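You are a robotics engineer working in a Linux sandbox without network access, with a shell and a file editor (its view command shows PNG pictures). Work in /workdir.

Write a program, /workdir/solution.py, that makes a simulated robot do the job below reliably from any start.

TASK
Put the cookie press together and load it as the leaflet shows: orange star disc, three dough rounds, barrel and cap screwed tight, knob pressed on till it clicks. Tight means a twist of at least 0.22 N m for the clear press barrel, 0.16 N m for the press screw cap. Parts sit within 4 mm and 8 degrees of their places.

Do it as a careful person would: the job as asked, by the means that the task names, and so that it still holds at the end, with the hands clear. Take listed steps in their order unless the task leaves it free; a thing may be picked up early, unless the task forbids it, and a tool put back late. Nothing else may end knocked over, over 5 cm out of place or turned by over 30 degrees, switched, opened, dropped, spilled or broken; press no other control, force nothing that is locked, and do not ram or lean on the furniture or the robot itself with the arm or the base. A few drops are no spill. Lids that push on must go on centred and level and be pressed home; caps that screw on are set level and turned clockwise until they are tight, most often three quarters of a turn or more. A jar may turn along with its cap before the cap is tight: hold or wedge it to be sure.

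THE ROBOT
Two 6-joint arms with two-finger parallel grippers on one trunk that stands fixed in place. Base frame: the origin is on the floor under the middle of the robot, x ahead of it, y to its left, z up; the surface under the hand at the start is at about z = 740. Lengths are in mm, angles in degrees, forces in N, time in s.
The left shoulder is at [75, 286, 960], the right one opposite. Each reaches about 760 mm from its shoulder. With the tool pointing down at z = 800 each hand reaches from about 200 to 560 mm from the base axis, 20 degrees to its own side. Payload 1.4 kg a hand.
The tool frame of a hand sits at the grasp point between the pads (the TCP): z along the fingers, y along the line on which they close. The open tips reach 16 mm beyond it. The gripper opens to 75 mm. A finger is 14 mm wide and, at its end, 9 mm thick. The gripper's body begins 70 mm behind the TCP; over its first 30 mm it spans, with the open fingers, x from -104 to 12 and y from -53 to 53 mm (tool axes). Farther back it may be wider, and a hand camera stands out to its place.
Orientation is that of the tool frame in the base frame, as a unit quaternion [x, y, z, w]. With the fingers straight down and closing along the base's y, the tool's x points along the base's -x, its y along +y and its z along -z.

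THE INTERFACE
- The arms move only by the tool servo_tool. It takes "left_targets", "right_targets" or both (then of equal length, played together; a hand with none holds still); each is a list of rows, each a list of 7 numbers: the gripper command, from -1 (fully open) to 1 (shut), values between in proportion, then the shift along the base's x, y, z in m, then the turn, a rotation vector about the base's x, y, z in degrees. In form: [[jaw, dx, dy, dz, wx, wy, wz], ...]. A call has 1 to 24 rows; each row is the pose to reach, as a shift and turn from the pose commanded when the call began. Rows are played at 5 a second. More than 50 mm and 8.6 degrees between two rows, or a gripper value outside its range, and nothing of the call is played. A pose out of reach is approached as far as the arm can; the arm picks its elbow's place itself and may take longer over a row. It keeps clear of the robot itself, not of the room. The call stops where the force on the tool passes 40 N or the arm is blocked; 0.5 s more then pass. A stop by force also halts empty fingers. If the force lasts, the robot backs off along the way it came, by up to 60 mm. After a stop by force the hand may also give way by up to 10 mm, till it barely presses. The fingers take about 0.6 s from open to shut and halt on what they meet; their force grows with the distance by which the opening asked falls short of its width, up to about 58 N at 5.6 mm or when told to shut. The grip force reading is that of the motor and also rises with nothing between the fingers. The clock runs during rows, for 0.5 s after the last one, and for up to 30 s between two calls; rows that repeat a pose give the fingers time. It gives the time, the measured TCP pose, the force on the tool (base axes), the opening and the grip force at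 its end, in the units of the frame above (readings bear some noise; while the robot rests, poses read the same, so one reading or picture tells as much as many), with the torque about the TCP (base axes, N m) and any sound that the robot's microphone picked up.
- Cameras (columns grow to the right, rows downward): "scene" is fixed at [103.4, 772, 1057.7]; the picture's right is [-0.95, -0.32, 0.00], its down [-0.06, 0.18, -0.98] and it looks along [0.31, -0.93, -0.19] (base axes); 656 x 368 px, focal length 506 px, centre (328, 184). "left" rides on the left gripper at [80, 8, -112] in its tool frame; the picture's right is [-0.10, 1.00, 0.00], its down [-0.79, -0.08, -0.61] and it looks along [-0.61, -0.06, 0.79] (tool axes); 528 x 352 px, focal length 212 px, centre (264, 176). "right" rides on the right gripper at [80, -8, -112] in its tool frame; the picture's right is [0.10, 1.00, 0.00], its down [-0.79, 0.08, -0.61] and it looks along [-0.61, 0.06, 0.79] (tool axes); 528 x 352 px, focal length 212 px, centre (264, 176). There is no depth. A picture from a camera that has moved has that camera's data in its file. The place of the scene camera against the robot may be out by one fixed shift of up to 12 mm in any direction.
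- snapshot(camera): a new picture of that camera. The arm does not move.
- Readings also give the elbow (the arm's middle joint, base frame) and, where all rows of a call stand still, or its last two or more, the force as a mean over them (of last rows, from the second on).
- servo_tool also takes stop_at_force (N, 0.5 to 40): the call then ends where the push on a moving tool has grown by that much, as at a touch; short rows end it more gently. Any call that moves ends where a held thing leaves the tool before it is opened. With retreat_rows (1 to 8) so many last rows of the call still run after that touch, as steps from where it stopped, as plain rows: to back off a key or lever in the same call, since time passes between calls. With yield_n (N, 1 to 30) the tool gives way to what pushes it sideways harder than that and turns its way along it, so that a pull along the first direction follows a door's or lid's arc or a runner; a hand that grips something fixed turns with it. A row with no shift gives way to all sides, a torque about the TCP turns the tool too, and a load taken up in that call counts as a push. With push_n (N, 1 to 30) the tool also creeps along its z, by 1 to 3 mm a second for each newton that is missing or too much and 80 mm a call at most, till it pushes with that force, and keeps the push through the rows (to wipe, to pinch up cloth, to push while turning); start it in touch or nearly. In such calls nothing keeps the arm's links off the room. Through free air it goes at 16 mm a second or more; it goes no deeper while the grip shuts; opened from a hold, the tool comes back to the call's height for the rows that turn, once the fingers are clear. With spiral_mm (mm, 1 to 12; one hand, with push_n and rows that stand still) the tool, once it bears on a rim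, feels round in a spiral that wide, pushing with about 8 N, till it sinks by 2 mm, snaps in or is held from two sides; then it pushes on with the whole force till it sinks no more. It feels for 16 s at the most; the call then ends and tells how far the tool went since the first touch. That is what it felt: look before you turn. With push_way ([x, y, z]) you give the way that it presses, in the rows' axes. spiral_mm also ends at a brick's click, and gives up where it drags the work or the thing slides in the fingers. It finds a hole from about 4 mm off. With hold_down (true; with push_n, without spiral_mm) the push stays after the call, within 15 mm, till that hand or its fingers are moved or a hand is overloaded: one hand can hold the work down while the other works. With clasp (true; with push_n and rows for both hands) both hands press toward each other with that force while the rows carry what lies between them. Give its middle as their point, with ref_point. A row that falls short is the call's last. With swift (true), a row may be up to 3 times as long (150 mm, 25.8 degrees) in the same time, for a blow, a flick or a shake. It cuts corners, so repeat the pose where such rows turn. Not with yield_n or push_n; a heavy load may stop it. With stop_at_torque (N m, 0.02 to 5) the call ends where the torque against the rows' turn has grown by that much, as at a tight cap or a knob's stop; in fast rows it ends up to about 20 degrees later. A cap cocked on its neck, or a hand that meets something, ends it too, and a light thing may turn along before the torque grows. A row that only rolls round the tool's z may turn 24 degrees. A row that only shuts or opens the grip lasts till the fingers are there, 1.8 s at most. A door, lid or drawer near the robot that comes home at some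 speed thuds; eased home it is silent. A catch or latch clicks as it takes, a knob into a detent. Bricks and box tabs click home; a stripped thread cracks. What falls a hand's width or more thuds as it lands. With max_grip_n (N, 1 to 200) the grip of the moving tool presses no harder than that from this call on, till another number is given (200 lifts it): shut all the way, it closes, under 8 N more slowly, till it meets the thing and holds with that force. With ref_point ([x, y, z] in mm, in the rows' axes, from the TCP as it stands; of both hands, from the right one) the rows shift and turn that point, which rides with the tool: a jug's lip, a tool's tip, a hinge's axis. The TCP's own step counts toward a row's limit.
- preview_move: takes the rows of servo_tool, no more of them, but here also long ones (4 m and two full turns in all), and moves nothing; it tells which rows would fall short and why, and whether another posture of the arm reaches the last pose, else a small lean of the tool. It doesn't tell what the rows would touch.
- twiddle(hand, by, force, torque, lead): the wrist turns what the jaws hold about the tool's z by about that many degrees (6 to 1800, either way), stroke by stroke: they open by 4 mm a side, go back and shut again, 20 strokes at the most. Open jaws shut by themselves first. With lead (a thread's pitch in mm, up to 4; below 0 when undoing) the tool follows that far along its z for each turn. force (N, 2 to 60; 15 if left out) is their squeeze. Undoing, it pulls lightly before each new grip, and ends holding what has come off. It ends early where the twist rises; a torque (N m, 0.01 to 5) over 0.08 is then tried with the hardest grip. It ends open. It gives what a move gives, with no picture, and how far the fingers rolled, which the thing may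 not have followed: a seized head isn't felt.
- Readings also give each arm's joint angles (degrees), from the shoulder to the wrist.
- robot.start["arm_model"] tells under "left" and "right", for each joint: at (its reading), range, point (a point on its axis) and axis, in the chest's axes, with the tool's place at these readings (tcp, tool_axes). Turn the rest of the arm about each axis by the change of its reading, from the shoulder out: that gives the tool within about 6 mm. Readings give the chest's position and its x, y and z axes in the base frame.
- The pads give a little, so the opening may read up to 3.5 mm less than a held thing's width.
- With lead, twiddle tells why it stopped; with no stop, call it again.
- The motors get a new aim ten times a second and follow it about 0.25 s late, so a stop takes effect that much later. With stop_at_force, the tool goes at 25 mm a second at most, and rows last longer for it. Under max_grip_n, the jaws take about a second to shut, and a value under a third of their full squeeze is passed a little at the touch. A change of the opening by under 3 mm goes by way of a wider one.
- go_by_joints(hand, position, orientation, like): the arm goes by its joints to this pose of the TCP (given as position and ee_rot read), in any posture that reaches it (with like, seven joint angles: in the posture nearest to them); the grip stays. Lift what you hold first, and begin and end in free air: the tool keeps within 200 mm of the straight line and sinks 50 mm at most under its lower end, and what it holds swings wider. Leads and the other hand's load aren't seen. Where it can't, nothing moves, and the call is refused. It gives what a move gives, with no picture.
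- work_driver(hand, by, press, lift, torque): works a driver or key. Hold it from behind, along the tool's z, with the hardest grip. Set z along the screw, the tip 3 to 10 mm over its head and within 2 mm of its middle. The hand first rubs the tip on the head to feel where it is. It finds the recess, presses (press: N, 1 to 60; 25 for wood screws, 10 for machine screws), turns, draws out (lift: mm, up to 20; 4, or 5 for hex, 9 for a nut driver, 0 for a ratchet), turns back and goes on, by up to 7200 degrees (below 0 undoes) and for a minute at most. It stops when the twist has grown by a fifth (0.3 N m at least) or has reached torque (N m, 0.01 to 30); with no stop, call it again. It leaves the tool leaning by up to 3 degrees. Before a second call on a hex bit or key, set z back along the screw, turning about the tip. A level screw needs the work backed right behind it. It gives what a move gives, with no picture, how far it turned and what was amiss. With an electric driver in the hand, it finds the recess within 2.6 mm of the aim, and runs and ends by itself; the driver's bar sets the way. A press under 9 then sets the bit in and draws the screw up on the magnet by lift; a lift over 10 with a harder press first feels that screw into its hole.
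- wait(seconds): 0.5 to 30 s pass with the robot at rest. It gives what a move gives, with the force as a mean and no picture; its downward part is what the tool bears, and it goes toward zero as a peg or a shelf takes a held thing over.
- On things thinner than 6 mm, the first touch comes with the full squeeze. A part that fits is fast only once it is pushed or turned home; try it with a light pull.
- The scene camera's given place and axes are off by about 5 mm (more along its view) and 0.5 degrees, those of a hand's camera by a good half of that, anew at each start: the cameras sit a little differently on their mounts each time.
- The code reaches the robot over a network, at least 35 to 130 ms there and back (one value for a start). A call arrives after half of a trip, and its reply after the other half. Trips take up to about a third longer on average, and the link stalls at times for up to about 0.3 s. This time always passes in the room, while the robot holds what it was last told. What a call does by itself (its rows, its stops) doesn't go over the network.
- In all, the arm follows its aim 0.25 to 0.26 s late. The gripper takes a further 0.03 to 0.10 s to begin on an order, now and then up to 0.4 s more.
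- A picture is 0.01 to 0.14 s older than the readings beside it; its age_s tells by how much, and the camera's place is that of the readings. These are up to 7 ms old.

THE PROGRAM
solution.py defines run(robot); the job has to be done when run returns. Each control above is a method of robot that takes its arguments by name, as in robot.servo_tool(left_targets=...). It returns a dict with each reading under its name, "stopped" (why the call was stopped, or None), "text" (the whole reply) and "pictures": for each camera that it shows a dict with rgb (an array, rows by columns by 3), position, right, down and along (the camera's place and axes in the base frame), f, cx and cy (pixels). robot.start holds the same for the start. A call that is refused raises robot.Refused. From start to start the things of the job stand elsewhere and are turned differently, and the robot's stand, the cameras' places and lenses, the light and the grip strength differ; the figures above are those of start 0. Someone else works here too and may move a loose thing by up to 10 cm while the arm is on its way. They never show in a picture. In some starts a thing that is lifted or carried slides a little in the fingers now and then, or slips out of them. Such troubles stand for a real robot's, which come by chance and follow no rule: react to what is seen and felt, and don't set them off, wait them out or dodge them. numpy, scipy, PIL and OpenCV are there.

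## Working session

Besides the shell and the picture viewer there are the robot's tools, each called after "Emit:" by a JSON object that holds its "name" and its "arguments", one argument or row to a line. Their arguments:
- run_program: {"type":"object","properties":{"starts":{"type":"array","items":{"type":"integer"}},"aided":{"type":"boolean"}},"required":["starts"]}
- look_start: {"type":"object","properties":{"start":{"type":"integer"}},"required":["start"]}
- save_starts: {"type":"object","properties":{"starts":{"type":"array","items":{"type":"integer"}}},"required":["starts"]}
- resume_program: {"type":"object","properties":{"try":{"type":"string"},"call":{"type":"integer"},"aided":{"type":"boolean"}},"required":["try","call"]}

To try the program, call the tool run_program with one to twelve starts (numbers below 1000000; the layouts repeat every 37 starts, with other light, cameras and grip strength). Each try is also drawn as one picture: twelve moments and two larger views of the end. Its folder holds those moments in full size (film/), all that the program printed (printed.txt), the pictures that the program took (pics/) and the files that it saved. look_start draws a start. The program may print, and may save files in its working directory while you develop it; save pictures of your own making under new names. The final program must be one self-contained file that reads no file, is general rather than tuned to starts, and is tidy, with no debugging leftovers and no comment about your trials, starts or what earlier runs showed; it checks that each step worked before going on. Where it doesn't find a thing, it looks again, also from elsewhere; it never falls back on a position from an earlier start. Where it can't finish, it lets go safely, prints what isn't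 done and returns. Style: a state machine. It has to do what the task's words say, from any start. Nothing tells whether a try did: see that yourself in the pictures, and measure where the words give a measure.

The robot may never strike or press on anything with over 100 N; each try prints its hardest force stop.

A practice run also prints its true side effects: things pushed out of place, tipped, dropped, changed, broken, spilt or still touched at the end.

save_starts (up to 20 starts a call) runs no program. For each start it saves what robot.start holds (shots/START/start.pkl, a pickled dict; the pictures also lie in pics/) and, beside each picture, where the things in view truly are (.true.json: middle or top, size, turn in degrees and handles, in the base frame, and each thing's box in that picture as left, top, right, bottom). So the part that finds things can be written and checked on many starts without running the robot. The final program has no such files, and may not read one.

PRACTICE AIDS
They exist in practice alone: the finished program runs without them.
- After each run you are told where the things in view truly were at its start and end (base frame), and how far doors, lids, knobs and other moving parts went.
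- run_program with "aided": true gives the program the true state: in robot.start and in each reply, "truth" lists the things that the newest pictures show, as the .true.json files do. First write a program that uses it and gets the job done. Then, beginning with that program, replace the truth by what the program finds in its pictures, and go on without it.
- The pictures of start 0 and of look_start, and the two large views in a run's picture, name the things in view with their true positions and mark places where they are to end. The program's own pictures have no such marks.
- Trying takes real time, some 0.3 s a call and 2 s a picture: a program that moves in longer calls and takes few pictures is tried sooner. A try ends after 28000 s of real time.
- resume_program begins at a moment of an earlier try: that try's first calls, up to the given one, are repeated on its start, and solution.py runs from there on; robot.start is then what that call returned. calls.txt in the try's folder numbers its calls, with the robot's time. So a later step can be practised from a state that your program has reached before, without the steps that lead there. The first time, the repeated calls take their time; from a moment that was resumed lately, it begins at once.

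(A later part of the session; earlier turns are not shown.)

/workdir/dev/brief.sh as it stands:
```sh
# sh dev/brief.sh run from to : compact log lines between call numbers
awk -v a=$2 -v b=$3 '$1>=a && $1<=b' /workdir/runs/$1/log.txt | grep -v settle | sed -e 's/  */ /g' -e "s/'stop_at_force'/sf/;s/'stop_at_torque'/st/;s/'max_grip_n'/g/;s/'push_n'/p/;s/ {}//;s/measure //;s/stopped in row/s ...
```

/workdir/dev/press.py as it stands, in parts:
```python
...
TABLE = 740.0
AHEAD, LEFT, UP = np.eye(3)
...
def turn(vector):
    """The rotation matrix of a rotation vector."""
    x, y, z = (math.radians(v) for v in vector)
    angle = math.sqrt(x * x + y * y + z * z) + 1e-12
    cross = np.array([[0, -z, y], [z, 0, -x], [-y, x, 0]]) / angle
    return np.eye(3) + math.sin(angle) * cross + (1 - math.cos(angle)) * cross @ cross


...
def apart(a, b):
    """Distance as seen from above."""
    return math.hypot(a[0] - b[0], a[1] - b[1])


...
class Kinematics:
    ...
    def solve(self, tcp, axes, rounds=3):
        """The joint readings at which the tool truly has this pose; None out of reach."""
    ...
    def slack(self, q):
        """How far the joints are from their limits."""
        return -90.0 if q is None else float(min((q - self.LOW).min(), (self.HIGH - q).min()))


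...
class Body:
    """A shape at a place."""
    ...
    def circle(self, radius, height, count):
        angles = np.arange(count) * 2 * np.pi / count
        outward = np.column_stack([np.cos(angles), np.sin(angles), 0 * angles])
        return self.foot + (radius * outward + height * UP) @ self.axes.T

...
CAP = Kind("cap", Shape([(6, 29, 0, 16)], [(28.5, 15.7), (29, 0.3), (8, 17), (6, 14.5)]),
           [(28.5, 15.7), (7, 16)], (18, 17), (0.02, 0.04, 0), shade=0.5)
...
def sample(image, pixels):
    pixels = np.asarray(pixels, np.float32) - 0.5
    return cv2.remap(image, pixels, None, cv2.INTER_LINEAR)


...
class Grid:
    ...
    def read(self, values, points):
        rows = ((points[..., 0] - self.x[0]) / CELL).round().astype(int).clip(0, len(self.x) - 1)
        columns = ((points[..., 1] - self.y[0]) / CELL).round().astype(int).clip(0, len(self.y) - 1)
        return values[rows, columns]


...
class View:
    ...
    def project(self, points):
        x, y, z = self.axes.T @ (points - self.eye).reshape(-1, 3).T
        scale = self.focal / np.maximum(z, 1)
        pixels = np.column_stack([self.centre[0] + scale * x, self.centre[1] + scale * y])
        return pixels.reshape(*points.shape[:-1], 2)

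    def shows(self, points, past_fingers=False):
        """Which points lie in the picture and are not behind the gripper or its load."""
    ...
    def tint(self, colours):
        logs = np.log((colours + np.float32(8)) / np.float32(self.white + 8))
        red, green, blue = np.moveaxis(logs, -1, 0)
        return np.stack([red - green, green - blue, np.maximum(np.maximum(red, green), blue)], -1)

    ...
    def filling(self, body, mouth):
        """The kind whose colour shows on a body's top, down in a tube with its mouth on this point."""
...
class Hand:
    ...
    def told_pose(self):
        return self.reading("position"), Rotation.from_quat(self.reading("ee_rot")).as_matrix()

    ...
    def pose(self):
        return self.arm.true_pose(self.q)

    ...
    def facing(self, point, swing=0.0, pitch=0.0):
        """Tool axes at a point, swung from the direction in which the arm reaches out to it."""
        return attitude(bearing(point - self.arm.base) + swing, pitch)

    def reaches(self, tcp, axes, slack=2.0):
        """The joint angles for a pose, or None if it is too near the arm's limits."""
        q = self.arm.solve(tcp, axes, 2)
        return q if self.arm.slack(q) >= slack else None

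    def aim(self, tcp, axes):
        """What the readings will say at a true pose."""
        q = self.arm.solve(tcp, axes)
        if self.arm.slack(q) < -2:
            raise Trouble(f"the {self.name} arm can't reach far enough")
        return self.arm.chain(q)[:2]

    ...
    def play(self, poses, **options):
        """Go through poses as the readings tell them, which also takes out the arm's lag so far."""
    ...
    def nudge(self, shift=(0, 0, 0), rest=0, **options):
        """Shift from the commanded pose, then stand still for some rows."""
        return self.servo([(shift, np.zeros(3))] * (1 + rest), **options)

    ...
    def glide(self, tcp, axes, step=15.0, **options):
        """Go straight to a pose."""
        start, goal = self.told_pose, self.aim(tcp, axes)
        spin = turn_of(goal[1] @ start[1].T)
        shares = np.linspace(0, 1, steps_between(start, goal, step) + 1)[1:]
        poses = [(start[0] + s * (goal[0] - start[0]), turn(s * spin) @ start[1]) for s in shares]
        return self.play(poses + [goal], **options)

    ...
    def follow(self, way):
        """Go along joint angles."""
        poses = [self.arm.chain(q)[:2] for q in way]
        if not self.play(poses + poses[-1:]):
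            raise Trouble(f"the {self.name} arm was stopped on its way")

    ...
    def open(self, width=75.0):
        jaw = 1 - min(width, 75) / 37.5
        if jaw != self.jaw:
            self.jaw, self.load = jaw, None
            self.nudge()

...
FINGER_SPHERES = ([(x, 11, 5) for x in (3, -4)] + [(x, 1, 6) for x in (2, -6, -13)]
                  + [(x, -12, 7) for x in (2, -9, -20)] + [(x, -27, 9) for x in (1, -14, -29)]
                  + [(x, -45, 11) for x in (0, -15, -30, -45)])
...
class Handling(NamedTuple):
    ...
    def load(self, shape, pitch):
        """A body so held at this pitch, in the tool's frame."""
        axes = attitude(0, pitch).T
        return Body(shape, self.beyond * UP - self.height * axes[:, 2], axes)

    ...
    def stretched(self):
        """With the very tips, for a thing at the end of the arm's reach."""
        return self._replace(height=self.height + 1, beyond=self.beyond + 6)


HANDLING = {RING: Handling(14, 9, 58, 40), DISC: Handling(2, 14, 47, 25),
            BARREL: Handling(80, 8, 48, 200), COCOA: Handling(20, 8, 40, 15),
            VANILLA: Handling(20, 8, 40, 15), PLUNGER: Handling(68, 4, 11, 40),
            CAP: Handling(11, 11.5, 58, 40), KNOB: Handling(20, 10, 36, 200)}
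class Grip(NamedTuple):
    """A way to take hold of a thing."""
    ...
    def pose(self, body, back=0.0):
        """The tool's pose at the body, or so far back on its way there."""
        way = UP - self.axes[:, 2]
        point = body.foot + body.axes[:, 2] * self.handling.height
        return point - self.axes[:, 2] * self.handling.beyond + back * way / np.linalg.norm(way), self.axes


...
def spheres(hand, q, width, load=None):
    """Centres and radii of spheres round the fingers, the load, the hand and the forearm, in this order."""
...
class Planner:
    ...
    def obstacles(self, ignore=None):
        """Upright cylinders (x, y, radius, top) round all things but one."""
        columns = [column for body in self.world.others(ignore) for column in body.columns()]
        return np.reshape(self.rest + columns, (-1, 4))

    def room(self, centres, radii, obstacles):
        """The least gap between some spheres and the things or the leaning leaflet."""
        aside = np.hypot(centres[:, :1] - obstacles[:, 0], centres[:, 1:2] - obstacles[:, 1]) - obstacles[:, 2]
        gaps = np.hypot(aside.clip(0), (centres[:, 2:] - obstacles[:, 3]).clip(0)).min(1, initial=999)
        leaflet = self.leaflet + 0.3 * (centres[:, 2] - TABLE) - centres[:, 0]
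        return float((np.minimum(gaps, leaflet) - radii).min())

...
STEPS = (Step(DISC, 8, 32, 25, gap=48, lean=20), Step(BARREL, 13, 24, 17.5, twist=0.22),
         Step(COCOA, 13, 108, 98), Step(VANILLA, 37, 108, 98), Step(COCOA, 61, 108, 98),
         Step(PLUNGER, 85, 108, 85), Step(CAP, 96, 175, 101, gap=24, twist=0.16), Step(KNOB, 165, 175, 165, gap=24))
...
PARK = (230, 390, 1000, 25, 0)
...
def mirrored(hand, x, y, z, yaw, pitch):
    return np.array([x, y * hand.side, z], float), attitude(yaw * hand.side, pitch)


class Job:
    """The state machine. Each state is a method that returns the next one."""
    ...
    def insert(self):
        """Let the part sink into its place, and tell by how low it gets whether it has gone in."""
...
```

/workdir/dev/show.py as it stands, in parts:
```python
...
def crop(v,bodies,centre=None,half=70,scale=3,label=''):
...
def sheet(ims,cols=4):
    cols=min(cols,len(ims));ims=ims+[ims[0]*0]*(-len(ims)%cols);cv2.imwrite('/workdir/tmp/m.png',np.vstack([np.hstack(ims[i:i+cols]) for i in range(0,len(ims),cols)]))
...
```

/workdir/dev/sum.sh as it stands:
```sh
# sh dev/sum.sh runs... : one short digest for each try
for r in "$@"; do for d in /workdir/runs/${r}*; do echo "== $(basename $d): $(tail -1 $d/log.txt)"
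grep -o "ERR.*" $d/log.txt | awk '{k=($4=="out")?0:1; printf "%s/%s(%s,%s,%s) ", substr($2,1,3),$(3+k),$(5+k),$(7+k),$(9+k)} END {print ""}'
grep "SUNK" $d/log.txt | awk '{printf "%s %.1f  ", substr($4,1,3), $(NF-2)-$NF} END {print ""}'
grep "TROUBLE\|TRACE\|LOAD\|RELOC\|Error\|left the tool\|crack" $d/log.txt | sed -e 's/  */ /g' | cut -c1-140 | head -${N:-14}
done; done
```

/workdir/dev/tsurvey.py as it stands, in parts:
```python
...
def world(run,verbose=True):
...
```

```bash
cd /workdir; sh dev/sum.sh 035
```

```text
== 035_start10: 446 t752 END 8
ora/l(-0.2,-0.0,-0.5) bar/r(2.0,0.1,-0.6) coc/r(0.6,-1.1,-0.7) van/r(0.7,-0.4,-2.1) coc/r(-0.3,-0.5,0.3) plu/r(0.5,-1.2,-0.8) cap/r(0.7,-0.6,-0.1) kno/r(0.5,-0.6,0.8) 
ora -2.8  bar -1.4  bar -0.7  pre -1.5  coc 0.2  coc 1.4  van 0.4  van 0.5  coc 1.1  plu 1.5  plu -1.0  cap -0.1  pre -0.5  kno 0.1  
69 t129 RELOCATE barrel
80 t148 LOAD [50.4 0.7 73.7] d [-4.7 -0.7 7.9] pitch 40.9 d1.0 w 46.9 true [312, 45, 829] y37 T0 z782
177 t318 RELOCATE cocoa round
217 t374 RELOCATE vanilla round
228 t393 LOAD [ 1.8 0.4 21.3] d [ 2.3 -0.7 -3.6] pitch 12.6 d12.7 w 38.6 true [309, 58, 793] y-26 T15 z775
286 t476 RELOCATE plunger
388 t654 LOAD [ -0.7 0.5 119.6] d [ 0.1 0. -1.1] pitch 0.9 d1.3 w 55.6 true [352, -152, 874] y-31 T1 z861
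409 t699 LOAD [ -4.5 1.1 120.4] d [-0.5 0.6 0.9] pitch -1.3 d-2.2 w 55.2 true [372, -58, 785] y-13 T3 z771
== 035_start18: 480 t769 END 8
ora/l(-0.8,-0.3,1.1) bar/l(-0.2,0.3,1.1) coc/l(0.6,-0.8,0.2) van/l(0.5,-0.8,-0.5) coc/l(0.5,-0.1,0.6) plu/l(0.9,-1.0,0.8) cap/l(0.5,-0.4,-0.0) kno/l(0.3,0.5,1.3) 
rin -0.2  ora -1.6  bar 0.4  pre -1.3  coc -1.2  van 0.1  van -2.1  coc 0.3  coc -3.3  plu 2.1  plu -0.3  cap 0.4  cap 0.0  pre -0.8  kno -0.2  
194 t316 RELOCATE vanilla round
240 t379 RELOCATE cocoa round
244 t387 TRACE cocoa round False [ 373.9 -138. 743. ] true [441, -164, 752] y83 T0 z740
249 t393 TRACE cocoa round True [ 444.8 -166.7 740. ] true [449, -166, 752] y83 T0 z740
297 t462 RELOCATE plunger
344 t535 RELOCATE cap
== 035_start2: 437 t677 END 6
ora/l(-1.1,-0.0,0.9) bar/l(-0.6,-0.4,-0.1) bar/l(-2.0,-0.5,1.8) bar/l(-0.8,-0.6,0.7) coc/l(-0.0,0.1,-0.1) van/l(0.2,-0.1,-1.3) coc/l(0.2,-0.5,-0.7) plu/l(-0.1,-0.7,-0.7) 
rin -0.7  ora -1.0  bar -2.3  bar 5.3  bar 6.6  bar 0.4  pre -0.3  coc -2.1  van -0.1  van -1.4  coc -1.1  coc -1.8  plu 0.5  plu -1.2  
80 t136 RELOCATE barrel
95 t158 LOAD [56.3 -0.3 68.1] d [-0.6 0.5 3.5] pitch 45.3 d0.5 w 47.0 true [533, 80, 831] y84 T0 z783
238 t387 TRACE cocoa round False [465.5 340.1 740. ] true [461, 335, 765] y161 T0 z753
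240 t391 TRACE cocoa round False [465.5 340.1 740. ] true [461, 335, 765] y161 T0 z753
242 t394 TRACE cocoa round False [465.5 340.1 740. ] true [461, 335, 765] y161 T0 z753
244 t396 TRACE cocoa round False [465.5 340.1 740. ] true [461, 335, 765] y161 T0 z753
246 t400 TRACE cocoa round False [465.5 340.1 740. ] true [461, 335, 765] y161 T0 z753
248 t403 TRACE cocoa round False [465.5 340.1 740. ] true [461, 335, 765] y161 T0 z753
251 t407 TRACE cocoa round False [465.5 340.1 740. ] true [461, 335, 765] y161 T0 z753
253 t409 TRACE cocoa round False [465.5 340.1 740. ] true [461, 335, 765] y161 T0 z753
255 t413 TRACE cocoa round False [465.5 340.1 740. ] true [461, 335, 765] y161 T0 z753
257 t416 TRACE cocoa round False [465.5 340.1 740. ] true [461, 335, 765] y161 T0 z753
259 t419 TRACE cocoa round False [465.5 340.1 740. ] true [461, 335, 765] y161 T0 z753
261 t422 TRACE cocoa round False [465.5 340.1 740. ] true [461, 335, 765] y161 T0 z753
== 035_start22: 480 t794 END 8
ora/l(0.4,0.1,-0.5) bar/l(2.0,1.1,-2.9) coc/l(0.3,-0.2,-0.3) van/l(0.2,0.1,-1.0) coc/l(0.4,1.2,-0.5) plu/l(0.7,0.1,0.8) cap/l(0.7,1.4,0.1) kno/l(0.8,0.8,-0.3) 
rin -2.1  ora -1.6  bar -2.9  pre -1.0  coc -1.0  coc -2.3  van 2.4  van -1.4  coc -1.5  coc 0.3  plu -0.5  cap -0.9  cap -0.9  pre 0.4  kno -0.1  kno -1.0  
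171 t302 RELOCATE cocoa round
185 t336 LOAD [-1.5 -0.2 24.8] d [ 0.7 -1.1 -1.2] pitch 1.1 d1.3 w 38.2 true [374, 310, 793] y-169 T1 z781
213 t370 RELOCATE vanilla round
224 t386 LOAD [-2.4 0.2 23. ] d [ 2.2 1. -2.4] pitch -1.5 d-1.2 w 40.7 true [326, -19, 792] y-118 T11 z775
254 t424 RELOCATE cocoa round
332 t541 RELOCATE cap
425 t709 LOAD [ -1.6 0. 119. ] d [-0.9 0.1 -0.5] pitch -1.1 d-1.2 w 55.4 true [360, 182, 785] y-79 T2 z772
433 t721 RELOCATE knob
== 035_start25: 447 t758 END 8
ora/r(-0.3,0.1,-0.2) bar/l(-0.1,-0.3,1.5) coc/r(2.1,-0.2,-0.7) van/r(0.3,-0.0,0.0) coc/r(0.5,-1.0,-0.5) plu/r(1.4,-1.3,-0.1) cap/r(1.2,-0.3,0.3) kno/l(-2.7,0.7,2.4) kno/l(0.5,0.4,0.7) 
ora -0.6  bar 1.0  pre -1.8  coc 0.2  van -0.8  van -0.2  coc -0.3  coc 1.8  plu 0.5  plu -1.1  cap 0.2  pre -0.1  kno 11.0  kno 0.0  
160 t298 TRACE cocoa round False [490.5 -52.8 739.9] true [485, -112, 752] y-25 T0 z740
165 t305 TRACE cocoa round True [ 482.1 -109.3 740. ] true [485, -112, 752] y-25 T0 z740
190 t339 RELOCATE vanilla round
233 t401 RELOCATE cocoa round
277 t464 RELOCATE plunger
402 t683 LOAD [ -4.4 1. 119.4] d [ 0.3 0.5 -0.8] pitch -2.6 d-2.6 w 55.2 true [389, -100, 787] y-153 T4 z773
== 035_start9: 451 t776 END 8
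ora/l(1.3,-0.7,-1.9) bar/r(0.8,0.3,1.3) coc/r(-1.9,0.7,1.8) van/l(1.2,1.4,-0.6) coc/r(0.7,0.6,1.7) plu/l(0.6,-0.2,1.1) cap/l(3.0,1.4,-1.4) kno/l(1.5,0.4,0.2) 
rin 1.1  ora -2.1  bar 1.4  pre -1.0  coc -4.2  van 3.6  van -1.0  coc 2.2  plu 0.2  cap 1.0  cap -1.9  pre -0.6  kno -0.7  
42 t79 LOAD [ 5. -0.2 20.2] d [-4.5 -0.3 5.4] pitch 40.5 d1.0 w 56.5 true [329, 119, 793] y-26 T0 z781
213 t377 RELOCATE vanilla round
228 t402 LOAD [ 1.3 -1.3 26.8] d [ 0.1 -0.5 -1.6] pitch 5.8 d5.7 w 39.6 true [314, -93, 793] y-175 T11 z776
311 t533 RELOCATE cap
434 t751 LOAD [-2.4 -0. 29.7] d [-0.1 -1.5 0.6] pitch -0.0 d-0.1 w 33.9 true [318, 97, 961] y170 T0 z947
```

```bash
cd /workdir; sh dev/brief.sh 035_start2 96 150 160; sh dev/brief.sh 035_start2 228 236 160; ls runs/035_start2/*.pkl | tr '\n' ' '; python3 - <<'E'
import sys,pickle; sys.path.insert(0,'dev')
from press import *
import glob
np.set_printoptions(precision=1,suppress=True,linewidth=200)
f=sorted(glob.glob('runs/035_start2/job_*.pkl'),key=lambda s:int(s.split('_')[-1][:-4]))[-1]
J=pickle.load(open(f,'rb'));P=J.planner
print(f,P.leaflet,[(t.kind.name,t.body.foot) for t in J.world.things]);h=J.hands[1];print(h.arm.errors)
t=[t for t in J.world.things if t.kind is CAP][0]
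for H in(HANDLING[CAP],HANDLING[CAP].stretched()):
  for pitch in range(35,70,5):
    o=[]
    for sw in(-30,-15,0,15,30):
        g=Grip(h,h.facing(t.body.foot,sw,pitch),H);s=''
        for back in(0,50):
            q=h.arm.solve(*g.pose(t.body,back),2)
            if q is None: s+=' none';continue
            c,r=spheres(h,q,H.opening);body=(c[:,2]-r-TABLE)[2*len(FINGER_SPHERES):].min()
            s+=' e%.0f/s%.0f/b%.0f/r%.0f'%(q[2],h.arm.slack(q),body,P.room(c,r,P.obstacles(t)))
        o.append(s)
    print(pitch,' |'.join(o[1:4]))
E
```

```text
97 t163 . l {p: 5.0} foot [536.8 87.4 740. ] yaw-24 F [ 0.6 -0.1 1.3] Tz -0.01 w 47.0 
98 t164 . l {p: 5.0} foot [541.2 85.5 737.7] yaw-24 F [0.5 0.4 1. ] Tz -0.07 w 47.0 
99 t165 . l {p: 5.0} foot [546. 83.1 737.7] yaw-24 F [-0.1 -0.2 2.7] Tz -0.02 w 47.0 
99 t165 SUNK barrel to -2.3 want 0
103 t169 barrel True q0.44 [544.7 84.2 740. ] moved [-1.1 0.1 0. ] true [539, 76, 787] y84 T0 z740 
103 t169 FETCH barrel
106 t172 barrel True q0.45 [546.6 84.1 740. ] moved [ 0.1 -0.1 0. ] true [539, 76, 787] y84 T0 z740 
113 t182 . l {g: 200} tcp [543.1 85.3 824.9] yaw-24 F [1.4 0. 0.1] Tz -0.02 w 46.7 
116 t185 LINE_UP barrel
118 t188 press True q0.46 [467.7 344.5 740. ] moved [-0.3 0.4 0. ] true [465, 338, 752] y-41 T0 z740 ERR bar l out -0.6 side -0.4 z -0.1 pitch 20 T1
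123 t198 INSERT barrel
124 t199 . l {p: 5.0} foot [469.8 345.2 763. ] yaw6 F [-0.3 0.4 2.8] Tz 0.03 w 46.7 
125 t200 . l {p: 5.0} foot [470.1 345.3 762.8] yaw6 F [-0.3 -0.8 4.3] Tz 0.02 w 46.7 
125 t200 SUNK barrel to 22.8 want 17.5
126 t202 . l foot [464.1 344.2 766.9] yaw6 F [-1.3 0.7 -1.5] Tz -0.01 w 46.7 
126 t202 LINE_UP barrel
128 t203 press True q0.39 [468.8 343.5 740. ] moved [ 1.1 -1. 0. ] true [465, 338, 752] y-41 T0 z740 ERR bar l out -2.0 side -0.5 z 1.8 pitch 20 T0
133 t212 INSERT barrel
134 t213 . l {p: 5.0} foot [471.8 343.7 764.3] yaw6 F [-0.4 0.4 4.3] Tz -0.02 w 46.7 
135 t214 . l {p: 5.0} foot [471.8 343.8 764.1] yaw6 F [-0.7 -0.2 5.2] Tz -0.04 w 46.7 
135 t214 SUNK barrel to 24.1 want 17.5
136 t215 . l foot [464.4 343.8 765.7] yaw6 F [-2. -0.5 -1.9] Tz -0.01 w 46.7 
136 t215 LINE_UP barrel
138 t216 press True q0.41 [468.8 343.1 740. ] moved [ 0. -0.4 0. ] true [466, 338, 752] y-41 T0 z740 ERR bar l out -0.8 side -0.6 z 0.7 pitch 20 T0
140 t221 INSERT barrel
141 t223 . l {p: 5.0} foot [467.4 342.4 758.2] yaw6 F [-2.3 -0.3 -0.2] Tz -0.03 w 46.7 
142 t224 . l {p: 5.0} foot [467.4 342.5 757.9] yaw6 F [ 0.5 -0.6 4.7] Tz -0.02 w 46.7 
142 t224 SUNK barrel to 17.9 want 17.5
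143 t224 . l foot [467.4 342.2 758.2] yaw6 F [-1.8 -0.1 0.6] Tz 0.0 w 46.7 
144 t226 . l tcp [466.6 343.1 841.4] yaw6 F [ 0.3 -0.1 0.7] Tz -0.02 w 72.8 
145 t227 . l tcp [457.5 342.4 886.9] yaw6 F [ 1.9 0.4 -0.1] Tz -0.03 w 72.8 
145 t227 INSPECT barrel
148 t230 press True q0.43 [468.8 343.1 740. ] moved [ 0.1 -0.2 0. ] true [466, 338, 752] y-41 T0 z740 
148 t230 RUN_DOWN barrel
228 t377 . l {p: 5.0} foot [466.8 340.3 835.9] yaw6 F [3.2 0.8 5.3] Tz 0.02 w 38.5 
228 t377 SUNK cocoa round to 95.9 want 98
229 t378 . l foot [466.4 340.8 836.4] yaw6 F [1.3 1. 1.9] Tz -0.01 w 38.5 
230 t379 . l tcp [465.2 340.5 860.4] yaw6 F [-0.7 -0.8 0. ] Tz 0.0 w 64.2 
231 t380 . l tcp [465.3 339.9 906. ] yaw6 F [-5. -0.3 -1.8] Tz 0.0 w 64.2 
231 t380 INSPECT cocoa round
234 t382 press True q0.41 [465.5 340.1 740. ] moved [-0.1 -0.4 0. ] true [462, 335, 752] y-42 T0 z740 
234 t382 filling ring
234 t382 press True q0.42 [465.5 340.1 740. ] moved [ 0. -0.3 0. ] true [462, 335, 752] y-42 T0 z740 
runs/035_start2/job_103.pkl runs/035_start2/job_148.pkl runs/035_start2/job_171.pkl runs/035_start2/job_209.pkl runs/035_start2/job_263.pkl runs/035_start2/job_269.pkl runs/035_start2/job_290.pkl runs/035_start2/job_30.pkl runs/035_start2/job_318.pkl runs/035_start2/job_338.pkl runs/035_start2/job_368.pkl runs/035_start2/job_386.pkl runs/035_start2/job_412.pkl runs/035_start2/job_415.pkl runs/035_start2/job_418.pkl runs/035_start2/job_421.pkl runs/035_start2/job_424.pkl runs/035_start2/job_427.pkl runs/035_start2/job_430.pkl runs/035_start2/job_433.pkl runs/035_start2/job_48.pkl runs/035_start2/job_80.pkl runs/035_start2/recs.pkl runs/035_start2/job_433.pkl 850.0 [('blue disc', array([643.4, 181.4, 757.5])), ('yellow disc', array([484.5, 177.9, 758.1])), ('knob', array([495.2, 251.9, 739.9])), ('cap',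 array([ 757.3, -139.6,  740. ])), ('press', array([465.4, 341.6, 740. ]))]
[-6.   0.7  1.2 -0.1 -0.1  0.   1.3 -0.3 -0.8 -4.7  1.4  2.1  0.1  0.   0.1]
35  none none | none none | none none
40  none none | none none | none none
45  none none | none none | none none
50  none none | none none | none none
55  none e39/s37/b37/r125 | none e45/s43/b37/r117 | none e39/s37/b37/r105
60  e26/s24/b-20/r89 e53/s47/b23/r127 | e36/s34/b-20/r81 e57/s49/b23/r119 | e26/s24/b-20/r71 e52/s47/b23/r106
65  e41/s34/b-33/r89 e61/s49/b9/r129 | e47/s37/b-33/r82 e66/s51/b9/r120 | e41/s34/b-33/r72 e61/s49/b9/r108
35  none none | none none | none none
40  none none | none none | none none
45  none none | none none | none none
50  none none | none e29/s27/b55/r121 | none none
55  none e43/s41/b41/r131 | none e49/s47/b41/r123 | none e43/s41/b41/r110
60  e35/s33/b-16/r95 e56/s49/b27/r133 | e42/s37/b-16/r87 e60/s51/b27/r125 | e34/s32/b-16/r77 e56/s49/b27/r112
65  e46/s37/b-30/r96 e64/s51/b12/r135 | e51/s39/b-30/r88 e68/s53/b12/r127 | e46/s37/b-30/r77 e64/s51/b12/r114
```

```bash
cd /workdir; for d in runs/035*; do echo $d; grep -B1 -A1 " INSERT\| TUCK" $d/log.txt | grep -v "^--" | python3 -c "
import sys,re
L=sys.stdin.read().split('\n')
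for i in range(0,len(L)-2,3):
    print('  ',re.sub(' +',' ',L[i].split('settle')[-1]),L[i+1].split()[3],end=';')
print()
"; done; python3 - <<'E'
import sys,pickle; sys.path.insert(0,'dev')
from show import *
np.set_printoptions(precision=1,suppress=True,linewidth=200)
R,C=load('035_start2')
for n,st,name,k,o in C:
    if 119<=n<=141 and name=='servo_tool':
        h='left'
        print(n,np.array(k[h+'_targets'][-1])[1:]*[1e3,1e3,1e3,1,1,1],len(k[h+'_targets']),np.array(o[h+'_position']),np.array(o[h+'_wrist_force']),np.array(o[h+'_joint angles'])[[1,3,4]])
E
```

```text
runs/035_start10
    [ 1.8 -1.6 3.2] -> [-0.2 0.2 -0.1] 2 calls orange;   52 t102 . l {'push_n': 5.0} foot [366.5 -47.6 764.1] yaw-48 F [-2.5 3.3 -0.4] Tz 0.01 w 46.4  [;   106 t185 . r {'push_n': 5.0} foot [364.9 -51. 761.4] yaw39 F [0.2 0. 0.7] Tz -0.03 w 46.9  [;   209 t365 . r {'push_n': 5.0} foot [370.6 -54.5 841.3] yaw38 F [ 0. 0. -0.8] Tz -0.01 w 37.8  [0.3;   253 t428 . r {'push_n': 5.0} foot [370.4 -54.5 844.3] yaw38 F [ 0.1 -0.8 -0.2] Tz 0.0 w 38.0  [1.8;   278 t468 . r {'push_n': 5.0} foot [370.2 -54.4 842.7] yaw39 F [-0.7 0.1 -0.7] Tz -0.04 w 38.4  [1.2;   323 t536 . r {'push_n': 5.0} foot [373.3 -56.1 831.7] yaw23 F [ 0.7 -0.5 0.7] Tz -0.05 w 10.7  [-0.9;   347 t578 . r {'push_n': 5.0} foot [373.2 -56.8 857.5] yaw38 F [0.1 0.2 0.4] Tz 0.01 w 56.1  [-1.4;
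runs/035_start18
    [ 2.4 -1.6 2.5] -> [ 0.1 -0.1 0.9] 4 calls orange;   72 t118 . l {'push_n': 5.0} foot [384.6 214.6 763.7] yaw-15 F [0.1 0.6 2.5] Tz 0.04 w 46.1  [-1.2;   101 t161 . l {'push_n': 5.0} foot [383.7 215.5 761.9] yaw-15 F [1.3 0.4 0.6] Tz 0.02 w 46.8  [0.5;   186 t308 . l {'push_n': 5.0} foot [381.2 210. 841.5] yaw-16 F [0.2 1. 0.6] Tz -0.01 w 38.1  [2.3;   232 t371 . l {'push_n': 5.0} foot [382.8 211.8 843. ] yaw-15 F [-0.8 0.1 0.3] Tz -0.01 w 38.3  [;   289 t455 . l {'push_n': 5.0} foot [384.4 210.7 842.2] yaw-16 F [ 3.3 -0.1 0. ] Tz 0.0 w 38.5  [;   336 t528 . l {'push_n': 5.0} foot [382.6 211. 835.3] yaw-15 F [1. 0.2 0.6] Tz -0.01 w 10.9  [-1.4;   382 t601 . l {'push_n': 5.0} foot [382.8 211.7 858.5] yaw-16 F [ 0.9 -1.1 0.1] Tz 0.01 w 57.0  [-1.2;
runs/035_start2
    [ 0.3 -0.7 0.4] -> [-0.3 0.1 -1.1] 2 calls orange;   66 t116 . l {'push_n': 5.0} foot [468.8 340.2 764.5] yaw6 F [-2.2 -0.3 1.6] Tz -0.01 w 46.1  [;   124 t199 . l {'push_n': 5.0} foot [469.8 345.2 763. ] yaw6 F [-0.3 0.4 2.8] Tz 0.03 w 46.7  [;   134 t213 . l {'push_n': 5.0} foot [471.8 343.7 764.3] yaw6 F [-0.4 0.4 4.3] Tz -0.02 w 46.7  [1.4;   141 t223 . l {'push_n': 5.0} foot [467.4 342.4 758.2] yaw6 F [-2.3 -0.3 -0.2] Tz -0.03 w 46.7  [-0.6;   226 t375 . l {'push_n': 5.0} foot [466.4 340.4 842.6] yaw6 F [-0.4 -0.3 0.2] Tz -0.01 w 38.5  [;   310 t499 . l {'push_n': 5.0} foot [466.5 342.1 845.3] yaw6 F [4.1 0.3 0.1] Tz -0.06 w 38.2  [-0.;   360 t573 . l {'push_n': 5.0} foot [465.3 340.7 843.6] yaw6 F [ 1. 0.5 -0.3] Tz -0.02 w 38.3  [-0.3;
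runs/035_start22
    [-1.1 -0.5 1.1] -> [-0.6 -0.5 -0.7] 4 calls orange;   69 t122 . l {'push_n': 5.0} foot [357.2 186.2 763.6] yaw-21 F [-4.3 2.2 2.3] Tz -0.05 w 45.0  [-0.3;   102 t178 . l {'push_n': 5.0} foot [359.5 185.6 760.6] yaw-20 F [0.4 0. 0.5] Tz -0.02 w 47.1  [;   205 t362 . l {'push_n': 5.0} foot [356.8 184.5 841.3] yaw-22 F [-2. 0.7 0. ] Tz 0.03 w 38.2  [-1.5;   246 t416 . l {'push_n': 5.0} foot [356.3 184.1 841.6] yaw-21 F [-0.3 -0.2 0. ] Tz -0.03 w 38.8  [2.3;   297 t496 . l {'push_n': 5.0} foot [356.9 182.3 844.6] yaw-21 F [ 1.4 -0.5 0.4] Tz 0.0 w 38.2  [-0.9;   324 t534 . l {'push_n': 5.0} foot [357. 182.3 831.2] yaw-22 F [ 0.1 -0.2 0.6] Tz 0.01 w 10.4  [;   364 t593 . l {'push_n': 5.0} foot [357. 182.9 855.7] yaw-22 F [ 0.3 1.1 -1. ] Tz -0.04 w 56.9  [;
runs/035_start25
    [-1. 0.2 1.1] -> [-0.2 -0.3 -0.1] 3 calls orange;   50 t93 . r {'push_n': 5.0} foot [378.7 -85.7 764.6] yaw34 F [-0.9 -0.3 1.2] Tz -0.02 w 46.6  [-0.5;   82 t147 . l {'push_n': 5.0} foot [380.5 -89.4 760.6] yaw55 F [ 5.3 -6.1 0.7] Tz 0.03 w 46.4  [1.1;   182 t330 . r {'push_n': 5.0} foot [381.3 -94.9 842.5] yaw33 F [ 0.1 0.4 -0.2] Tz -0.04 w 38.1  [-0.6;   225 t393 . r {'push_n': 5.0} foot [378.9 -94.3 843. ] yaw33 F [-0.2 -0.1 -0.7] Tz -0.01 w 38.5  [-0.8;   269 t455 . r {'push_n': 5.0} foot [379.5 -94.4 843.9] yaw33 F [-0.2 0.3 -0.1] Tz -0.02 w 38.6  [1.;   315 t527 . r {'push_n': 5.0} foot [379.3 -94.7 831.3] yaw33 F [1.1 0.6 0.1] Tz 0.01 w 10.4  [-0.8;   339 t564 . r {'push_n': 5.0} foot [379.7 -93.4 855.9] yaw33 F [-1.4 0.7 0.5] Tz -0.03 w 56.4  [-0.4;   425 t724 . l {'push_n': 5.0} foot [389.3 -97.7 916.2] yaw-50 F [-2.4 4. 0.1] Tz 0.03 w 34.2  [-0.8;
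runs/035_start9
    [-0.3 1.2 1.5] -> [ 0.3 -0.4 -0.8] 3 calls orange;   71 t128 . l {'push_n': 5.0} foot [341.8 115.8 763. ] yaw-33 F [0.1 1.3 1.7] Tz 0.02 w 46.1  [;   102 t177 . r {'push_n': 5.0} foot [332.8 114. 761.2] yaw-49 F [ 3.2 5.2 -0.6] Tz -0.01 w 46.9  [;   203 t361 . r {'push_n': 5.0} foot [332. 106.4 840.8] yaw161 F [-1.1 -2.2 -1.9] Tz -0.02 w 38.7  [-0.3;   254 t444 . l {'push_n': 5.0} foot [332.3 106.6 839.9] yaw-35 F [-0.1 1.1 0.4] Tz 0.0 w 38.4  [;   281 t486 . r {'push_n': 5.0} foot [330.5 107.3 842.2] yaw-49 F [0.4 1.3 0.9] Tz -0.04 w 38.2  [-0.4;   303 t524 . l {'push_n': 5.0} foot [330.9 105.2 831.3] yaw-36 F [-0.7 0.4 0. ] Tz -0.03 w 10.9  [;   350 t600 . l {'push_n': 5.0} foot [333.8 106.6 857.2] yaw-35 F [-0.5 0.1 -0.3] Tz 0.0 w 56.8  [;
119 [ -1.1   1.7 -34.   -0.2   1.1   0.4] 8 [461.1 338.2 857.2] [-0.7 -0.2  0.9] [ 24.2 103.7  31.2]
120 [-0.5  1.1 -0.2  0.1  0.1  0.1] 4 [460.5 341.5 856.6] [ 2.1  0.1 -0.1] [ 24.4 103.5  31.5]
121 [ 0.1 -2.2  0.4 -0.3 -0.1 -0.3] 4 [459.6 339.  855.1] [ 1.6 -0.5 -0.4] [ 24.4 103.9  31.2]
122 [ 1.   0.3  1.9  0.2 -0.2  0.2] 4 [459.7 339.1 856.2] [0.7 0.7 0. ] [ 24.4 103.6  31.6]
123 [ 0.9  0.2  0.8  0.1 -0.3  0.1] 4 [460.6 340.  857.6] [0.6 0.1 0.4] [ 24.3 103.5  31.6]
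124 [0. 0. 0. 0. 0. 0.] 4 [462.3 339.7 850. ] [-0.3  0.4  2.8] [ 25.  104.4  29.6]
125 [0. 0. 0. 0. 0. 0.] 3 [462.4 339.8 849.8] [-0.3 -0.8  4.3] [ 25.  104.4  29.5]
126 [-0.5 -0.5 14.  -0.2  0.4 -0.1] 4 [459.2 339.  852.7] [-1.3  0.7 -1.5] [ 24.9 103.7  31.4]
127 [ 2.7  0.3 29.1 -0.1 -0.7  0.1] 2 [462.9 340.3 881.7] [ 4.8  0.7 -0.3] [ 22.7 100.   36.5]
129 [  0.   -2.  -25.9  -0.    0.2  -0.4] 7 [464.2 337.7 860.9] [0.  0.1 1.2] [ 24.2 102.9  31.6]
130 [-1.3  0.6 -5.1 -0.1  0.6  0.1] 4 [462.3 337.9 855.6] [-0.2 -0.5 -1. ] [ 25.  102.9  31.8]
131 [ 0.6  0.4  0.2  0.2 -0.4  0.1] 4 [462.5 337.9 854.8] [ 0.3 -0.4 -0.9] [ 25.  103.1  31.4]
132 [ 0.4  0.4  1.  -0.  -0.2  0.3] 4 [462.4 338.  855.1] [ 0.2  0.8 -0.2] [ 25.  103.1  31.5]
133 [ 0.5  0.3  0.7 -0.1 -0.2 -0.2] 4 [463.4 338.7 855.6] [ 0.1  1.3 -0.7] [ 25.  103.   31.3]
134 [0. 0. 0. 0. 0. 0.] 4 [464.7 338.5 850.1] [-0.4  0.4  4.3] [ 25.1 104.3  29.1]
135 [0. 0. 0. 0. 0. 0.] 3 [464.8 338.6 849.9] [-0.7 -0.2  5.2] [ 25.1 104.4  29. ]
136 [-2.  -0.3 14.   0.   0.8 -0.1] 4 [459.3 338.6 851.6] [-2.  -0.5 -1.9] [ 25.  103.8  31.1]
137 [ 3.6 -0.3 30.2 -0.1 -0.7 -0.2] 2 [464.2 338.3 883.9] [-0.4  0.4 -1.2] [22.9 99.1 37.4]
139 [ -1.4  -0.4 -28.    0.   -0.1  -0.1] 7 [464.2 338.3 860. ] [ 3.3 -0.2  0.2] [ 24.4 102.9  31.6]
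140 [-1.4 -0.4 -4.1 -0.1  0.5  0.1] 4 [462.9 337.7 855.7] [-1.  -0.2 -0.2] [ 24.9 103.   31.6]
141 [0. 0. 0. 0. 0. 0.] 4 [461.8 337.4 844.1] [-2.3 -0.3 -0.2] [ 25.9 104.4  29.4]
```

```bash
cd /workdir; cat > solution.py <<'E'
import sys; sys.path.insert(0,'/workdir/dev')
from press import *
np.set_printoptions(precision=1,suppress=True,linewidth=200)
def run(robot):
    J=Job(robot);rng=np.random.default_rng(0);out={}
    for h in J.hands: h.follow(list(np.linspace(h.q,h.reaches(*mirrored(h,*PARK)),20)))
    for h in J.hands:
        for dist,head,z,sw,p in ((410,-10,880,0,20),(350,-35,900,0,0),(480,-30,890,15,15),(380,-20,950,-45,5)):
            tcp=h.arm.base*[1,1,0]+dist*turn(head*h.side*UP)[:,0]+z*UP;R=h.facing(tcp,sw,p)
            for side,up in ((3,3),(5,10),(4,16),(8,16)):
                h.follow(list(np.linspace(h.q,h.reaches(tcp+26*UP+rng.normal(0,8,3)*[1,1,0],R),3 if (side,up)!=(3,3) else 20)))
                h.glide(tcp,R,5);goal=h.aim(tcp,R);det=goal[0]+h.facing(tcp)@[0,side,-up],goal[1];E=[]
                mid=(det[0]+goal[0])/2,goal[1]
                for k in range(4):
                    E.append(apart(h.told_pose[0],goal[0]))
                    if k==3 or (k and E[-1]<0.5): break
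                    h.play([det,det,goal,goal] if up==3 else [det,det,mid,goal,goal])
                way=h.aim(tcp-7*UP,R)[0]-goal[0];h.nudge(rest=1,push_n=5,push_way=list(way/np.linalg.norm(way)))
                e=h.facing(tcp).T@(h.pose[0]-tcp)
                out.setdefault((side,up),[]).append([E[0],E[1],E[-1],len(E)-1,e[0],e[1],e[2]])
        h.follow(list(np.linspace(h.q,h.reaches(*mirrored(h,*PARK)),20)))
    for k,v in out.items():
        v=np.array(v);print(k,'rms',np.sqrt((v**2).mean(0)),'in',v[:,4],'side',v[:,5])
E
```

```text
(no output)
```

Emit:
{"name": "run_program", "arguments": {
  "starts": [2,25],
  "aided": true
}}

```text
start 2: the program ran to its end; ended at 298 s after 178 calls; force stops 0; side effects: none; picture: runs/036_start2/film.png
truly, at the start (base frame, mm): press foot ring middle [522.0, 28.0, 752.0], turned -71.0 degrees; orange star disc middle [558.0, 171.0, 760.0], turned -90.0 degrees; cocoa dough round middle [410.0, -169.0, 752.0], turned -38.0 degrees; vanilla dough round middle [499.0, -175.0, 752.0], turned -98.0 degrees; cocoa dough round middle [435.0, 88.0, 752.0], turned 126.0 degrees; press plunger middle [744.0, 221.0, 785.0], turned 84.0 degrees; clear press barrel middle [676.0, 58.0, 787.0], turned 87.0 degrees; press screw cap middle [745.0, -153.0, 748.0], turned 110.0 degrees; red press knob middle [490.0, 244.0, 754.0], turned -20.0 degrees; yellow flower disc middle [478.0, 170.0, 760.0], turned -90.0 degrees; wooden disc rest middle [558.0, 171.0, 749.0], turned -90.0 degrees; brown carton middle [488.0, 414.0, 754.0], turned -86.0 degrees; small white board middle [563.0, -86.0, 743.0], turned -90.0 degrees; blue clover disc middle [638.0, 171.0, 760.0], turned -90.0 degrees; yellow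 carton middle [598.0, 414.0, 754.0], turned -95.0 degrees; clear square lid middle [533.0, -372.0, 760.0], turned -90.0 degrees
truly, at the end (base frame, mm): press foot ring middle [522.0, 28.0, 752.0], turned -71.0 degrees; orange star disc middle [558.0, 171.0, 760.0], turned -90.0 degrees; cocoa dough round middle [410.0, -169.0, 752.0], turned -38.0 degrees; vanilla dough round middle [499.0, -175.0, 752.0], turned -98.0 degrees; cocoa dough round middle [435.0, 88.0, 752.0], turned 126.0 degrees; press plunger middle [744.0, 221.0, 785.0], turned 84.0 degrees; clear press barrel middle [676.0, 58.0, 787.0], turned 87.0 degrees; press screw cap middle [745.0, -153.0, 748.0], turned 110.0 degrees; red press knob middle [490.0, 244.0, 754.0], turned -20.0 degrees; brown carton middle [488.0, 414.0, 754.0], turned -86.0 degrees; clear square lid middle [533.0, -372.0, 760.0], turned -90.0 degrees; yellow flower disc middle [478.0, 170.0, 760.0], turned -90.0 degrees; pink cookie mailer right front ear middle [471.0, 597.0, 741.0], turned to -0.0 degrees (shut 90.0, open 0.0); clear gift box middle [533.0, -572.0, 758.0], turned -90.0 degrees; pink cookie mailer right inner wall middle [550.0, 523.0, 741.0], turned to -0.0 degrees (shut 90.0, open 0.0); pink cookie mailer right wall top middle [550.0, 554.0, 741.0], turned to -0.0 degrees (shut 90.0, open 0.0)
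truly, parts that move: pink cookie mailer right front ear turns from 90 (shut) to 0 (open) degrees: -0 at the start, -0 to -0 on the way, -0 at the end; pink cookie mailer right inner wall turns from 90 (shut) to 0 (open) degrees: -0 at the start, -0 to -0 on the way, -0 at the end; pink cookie mailer right wall top turns from 90 (shut) to 0 (open) degrees: -0 at the start, -0 to -0 on the way, -0 at the end
(3, 3) rms [1.6 1.6 0.7 2.6 0.4 0.7 5.1] in [ 0.  -0.2 -0.8 -0.2  0.  -0.6  0.4  0.2] side [ 1.  -0.6 -0.7 -0.9  0.4 -0.5 -0.8 -0.2]
(5, 10) rms [1.9 2.2 0.7 2.8 0.8 0.6 5.8] in [ 0.3  0.4  1.2 -0.6 -0.3 -0.9  1.1  0.6] side [-0.7  0.7 -0.6  0.6 -0.5  0.3 -0.4 -1. ]
(4, 16) rms [1.9 1.  0.6 2.3 0.6 0.5 4.2] in [ 1.1  0.  -0.   0.2  1.1 -0.2 -0.1 -0.7] side [-1.2 -0.5 -0.  -0.  -0.1 -0.1 -0.3 -0. ]
(8, 16) rms [1.2 1.2 0.6 2.5 0.5 0.4 5.8] in [ 0.1 -0.6 -0.1 -0.1  0.2  0.1 -0.2  1.2] side [ 0.1 -0.2 -0.1 -0.4 -0.5  0.3  0.7 -0.4]

start 25: the program ran to its end; ended at 324 s after 188 calls; force stops 0; side effects: none; picture: runs/036_start25/film.png
truly, at the start (base frame, mm): press foot ring middle [376.0, -89.0, 752.0], turned -142.0 degrees; orange star disc middle [422.0, 44.0, 760.0], turned -81.0 degrees; cocoa dough round middle [492.0, -56.0, 752.0], turned -25.0 degrees; vanilla dough round middle [597.0, -249.0, 752.0], turned -102.0 degrees; cocoa dough round middle [500.0, -212.0, 758.0], turned -59.0 degrees; press plunger middle [605.0, -73.0, 785.0], turned -97.0 degrees; clear press barrel middle [481.0, 160.0, 787.0], turned -143.0 degrees; press screw cap middle [620.0, -151.0, 748.0], turned -176.0 degrees; red press knob middle [630.0, 139.0, 754.0], turned 138.0 degrees; yellow flower disc middle [343.0, 31.0, 760.0],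 turned -81.0 degrees; wooden disc rest middle [422.0, 44.0, 749.0], turned -81.0 degrees; blue clover disc middle [501.0, 58.0, 760.0], turned -81.0 degrees; clear square lid middle [383.0, -472.0, 760.0], turned -90.0 degrees; brown carton middle [338.0, 314.0, 754.0], turned -86.0 degrees; yellow carton middle [448.0, 314.0, 754.0], turned -95.0 degrees; clear gift box middle [383.0, -672.0, 758.0], turned -90.0 degrees
truly, at the end (base frame, mm): press foot ring middle [376.0, -89.0, 752.0], turned -142.0 degrees; orange star disc middle [422.0, 44.0, 760.0], turned -81.0 degrees; cocoa dough round middle [492.0, -56.0, 752.0], turned -25.0 degrees; vanilla dough round middle [597.0, -249.0, 752.0], turned -102.0 degrees; cocoa dough round middle [500.0, -212.0, 758.0], turned -59.0 degrees; press plunger middle [605.0, -73.0, 785.0], turned -97.0 degrees; clear press barrel middle [478.0, 210.0, 787.0], turned -143.0 degrees; press screw cap middle [620.0, -151.0, 748.0], turned -176.0 degrees; red press knob middle [630.0, 139.0, 754.0], turned 138.0 degrees; brown carton middle [338.0, 314.0, 754.0], turned -86.0 degrees; pink cookie mailer right front ear middle [321.0, 497.0, 741.0], turned to -0.0 degrees (shut 90.0, open 0.0); clear square lid middle [383.0, -472.0, 760.0], turned -90.0 degrees; pink cookie mailer right inner wall middle [400.0, 423.0, 741.0], turned to -0.0 degrees (shut 90.0, open 0.0); pink cookie mailer right wall top middle [400.0, 454.0, 741.0], turned to -0.0 degrees (shut 90.0, open 0.0); pink cookie mailer right outer wall middle [400.0, 486.0, 741.0], turned to -0.0 degrees (shut 90.0, open 0.0); yellow carton middle [448.0, 314.0, 754.0], turned -95.0 degrees
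truly, parts that move: pink cookie mailer right front ear turns from 90 (shut) to 0 (open) degrees: -0 at the start, -0 to -0 on the way, -0 at the end; pink cookie mailer right inner wall turns from 90 (shut) to 0 (open) degrees: -0 at the start, -0 to -0 on the way, -0 at the end; pink cookie mailer right wall top turns from 90 (shut) to 0 (open) degrees: -0 at the start, -0 to -0 on the way, -0 at the end; pink cookie mailer right outer wall turns from 90 (shut) to 0 (open) degrees: -0 at the start, -0 to -0 on the way, -0 at the end
(3, 3) rms [1.8 1.4 0.6 2.8 0.7 0.4 4.4] in [-1.   0.5  0.1  0.4  0.9  1.  -0.6  0.1] side [-0.7 -0.3 -0.3  0.  -0.4  0.   0.3  0.5]
(5, 10) rms [1.8 2.2 1.  2.7 0.6 0.8 5.1] in [ 0.6 -1.2  0.4 -0.5  0.5 -0.5 -0.1 -0.5] side [-0.2 -0.2  1.5 -0.3  0.   0.8 -1.4  0.4]
(4, 16) rms [2.  1.6 0.7 3.  0.6 0.8 5.7] in [ 0.7  0.8  0.1 -0.6 -0.  -0.   1.1 -0.8] side [ 0.8  0.6  0.2  0.1 -0.2 -1.2 -1.4 -0.9]
(8, 16) rms [1.3 1.8 0.9 2.7 0.4 0.6 5.3] in [-0.1  0.4  0.6  0.1  0.3 -0.   0.1 -0.9] side [ 0.1 -0.6 -0.4 -1.  -0.  -0.2  1.  -0.4]
```

```bash
cd /workdir; cat > dev/tfill.py <<'E'
import sys,glob,os; sys.path.insert(0,'/workdir/dev')
from show import *
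np.set_printoptions(precision=2,suppress=True,linewidth=200)
ims=[]
for d in sorted(sum([glob.glob(f'/workdir/runs/{a}*') for a in sys.argv[1:]],[])):
    R,C=load(os.path.basename(d));seen=set()
    for r in R:
        if r['tag']=='measure' and r['state']=='inspect' and r['done'] in(2,3,4) and r['n'] not in seen and r['kind'].name=='press':
            seen.add(r['n']);v=r['view'];st=STEPS[r['done']];body=Body(st.kind.shape,r['body'].foot+st.seat*UP);mouth=r['body'].foot+st.mouth*UP
            points = np.vstack([body.circle(radius, body.shape.height, 24) for radius in (8, 13, 17)])
            crossing = points + (v.eye - points) * (mouth[2] - points[0, 2]) / (v.eye[2] - points[0, 2])
            p = points[(np.linalg.norm(crossing - mouth, axis=1) < 19) & v.shows(points)]
            t=v.tint(np.median(sample(v.rgb, v.project(p)[None])[0], axis=0)) if len(p) else None
            ang=np.degrees(np.arctan2(apart(v.eye,mouth),v.eye[2]-points[0,2]))
            print(d[-7:],r['n'],r['done'],len(p),t,'view angle %.0f'%ang,v.filling(body,mouth) and v.filling(body,mouth).name)
            if r['done']==2: ims.append(crop(v,[body],half=45,scale=3,label=d[-7:]))
sheet(ims,4)
E
python3 dev/tfill.py 035
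```

```text
start10 217 2 17 [ 0.25  0.25 -0.97] view angle 19 cocoa round
start10 261 3 34 [0.1  0.31 0.  ] view angle 20 vanilla round
start10 286 4 54 [ 0.22  0.16 -1.39] view angle 22 cocoa round
start18 194 2 12 [ 0.28  0.23 -0.99] view angle 19 cocoa round
start18 240 3 32 [ 0.13  0.29 -0.12] view angle 21 vanilla round
start18 297 4 53 [ 0.22  0.16 -1.62] view angle 24 cocoa round
_start2 234 2 12 [ 0.14  0.13 -0.88] view angle 20 ring
_start2 269 2 10 [ 0.16  0.17 -0.93] view angle 20 ring
_start2 318 3 31 [ 0.08  0.31 -0.28] view angle 22 vanilla round
_start2 368 4 54 [ 0.18  0.18 -1.88] view angle 24 cocoa round
start22 213 2 14 [ 0.25  0.23 -0.97] view angle 19 cocoa round
start22 254 3 31 [ 0.11  0.33 -0.13] view angle 21 vanilla round
start22 305 4 54 [ 0.24  0.16 -1.58] view angle 24 cocoa round
start25 190 2 14 [ 0.26  0.26 -0.94] view angle 19 cocoa round
start25 233 3 32 [0.09 0.32 0.03] view angle 21 vanilla round
start25 277 4 53 [ 0.2   0.18 -1.35] view angle 24 cocoa round
_start9 213 2 10 [ 0.28  0.3  -0.93] view angle 20 cocoa round
_start9 262 3 32 [ 0.11  0.35 -0.06] view angle 21 vanilla round
_start9 289 4 52 [ 0.26  0.2  -1.57] view angle 25 cocoa round
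```

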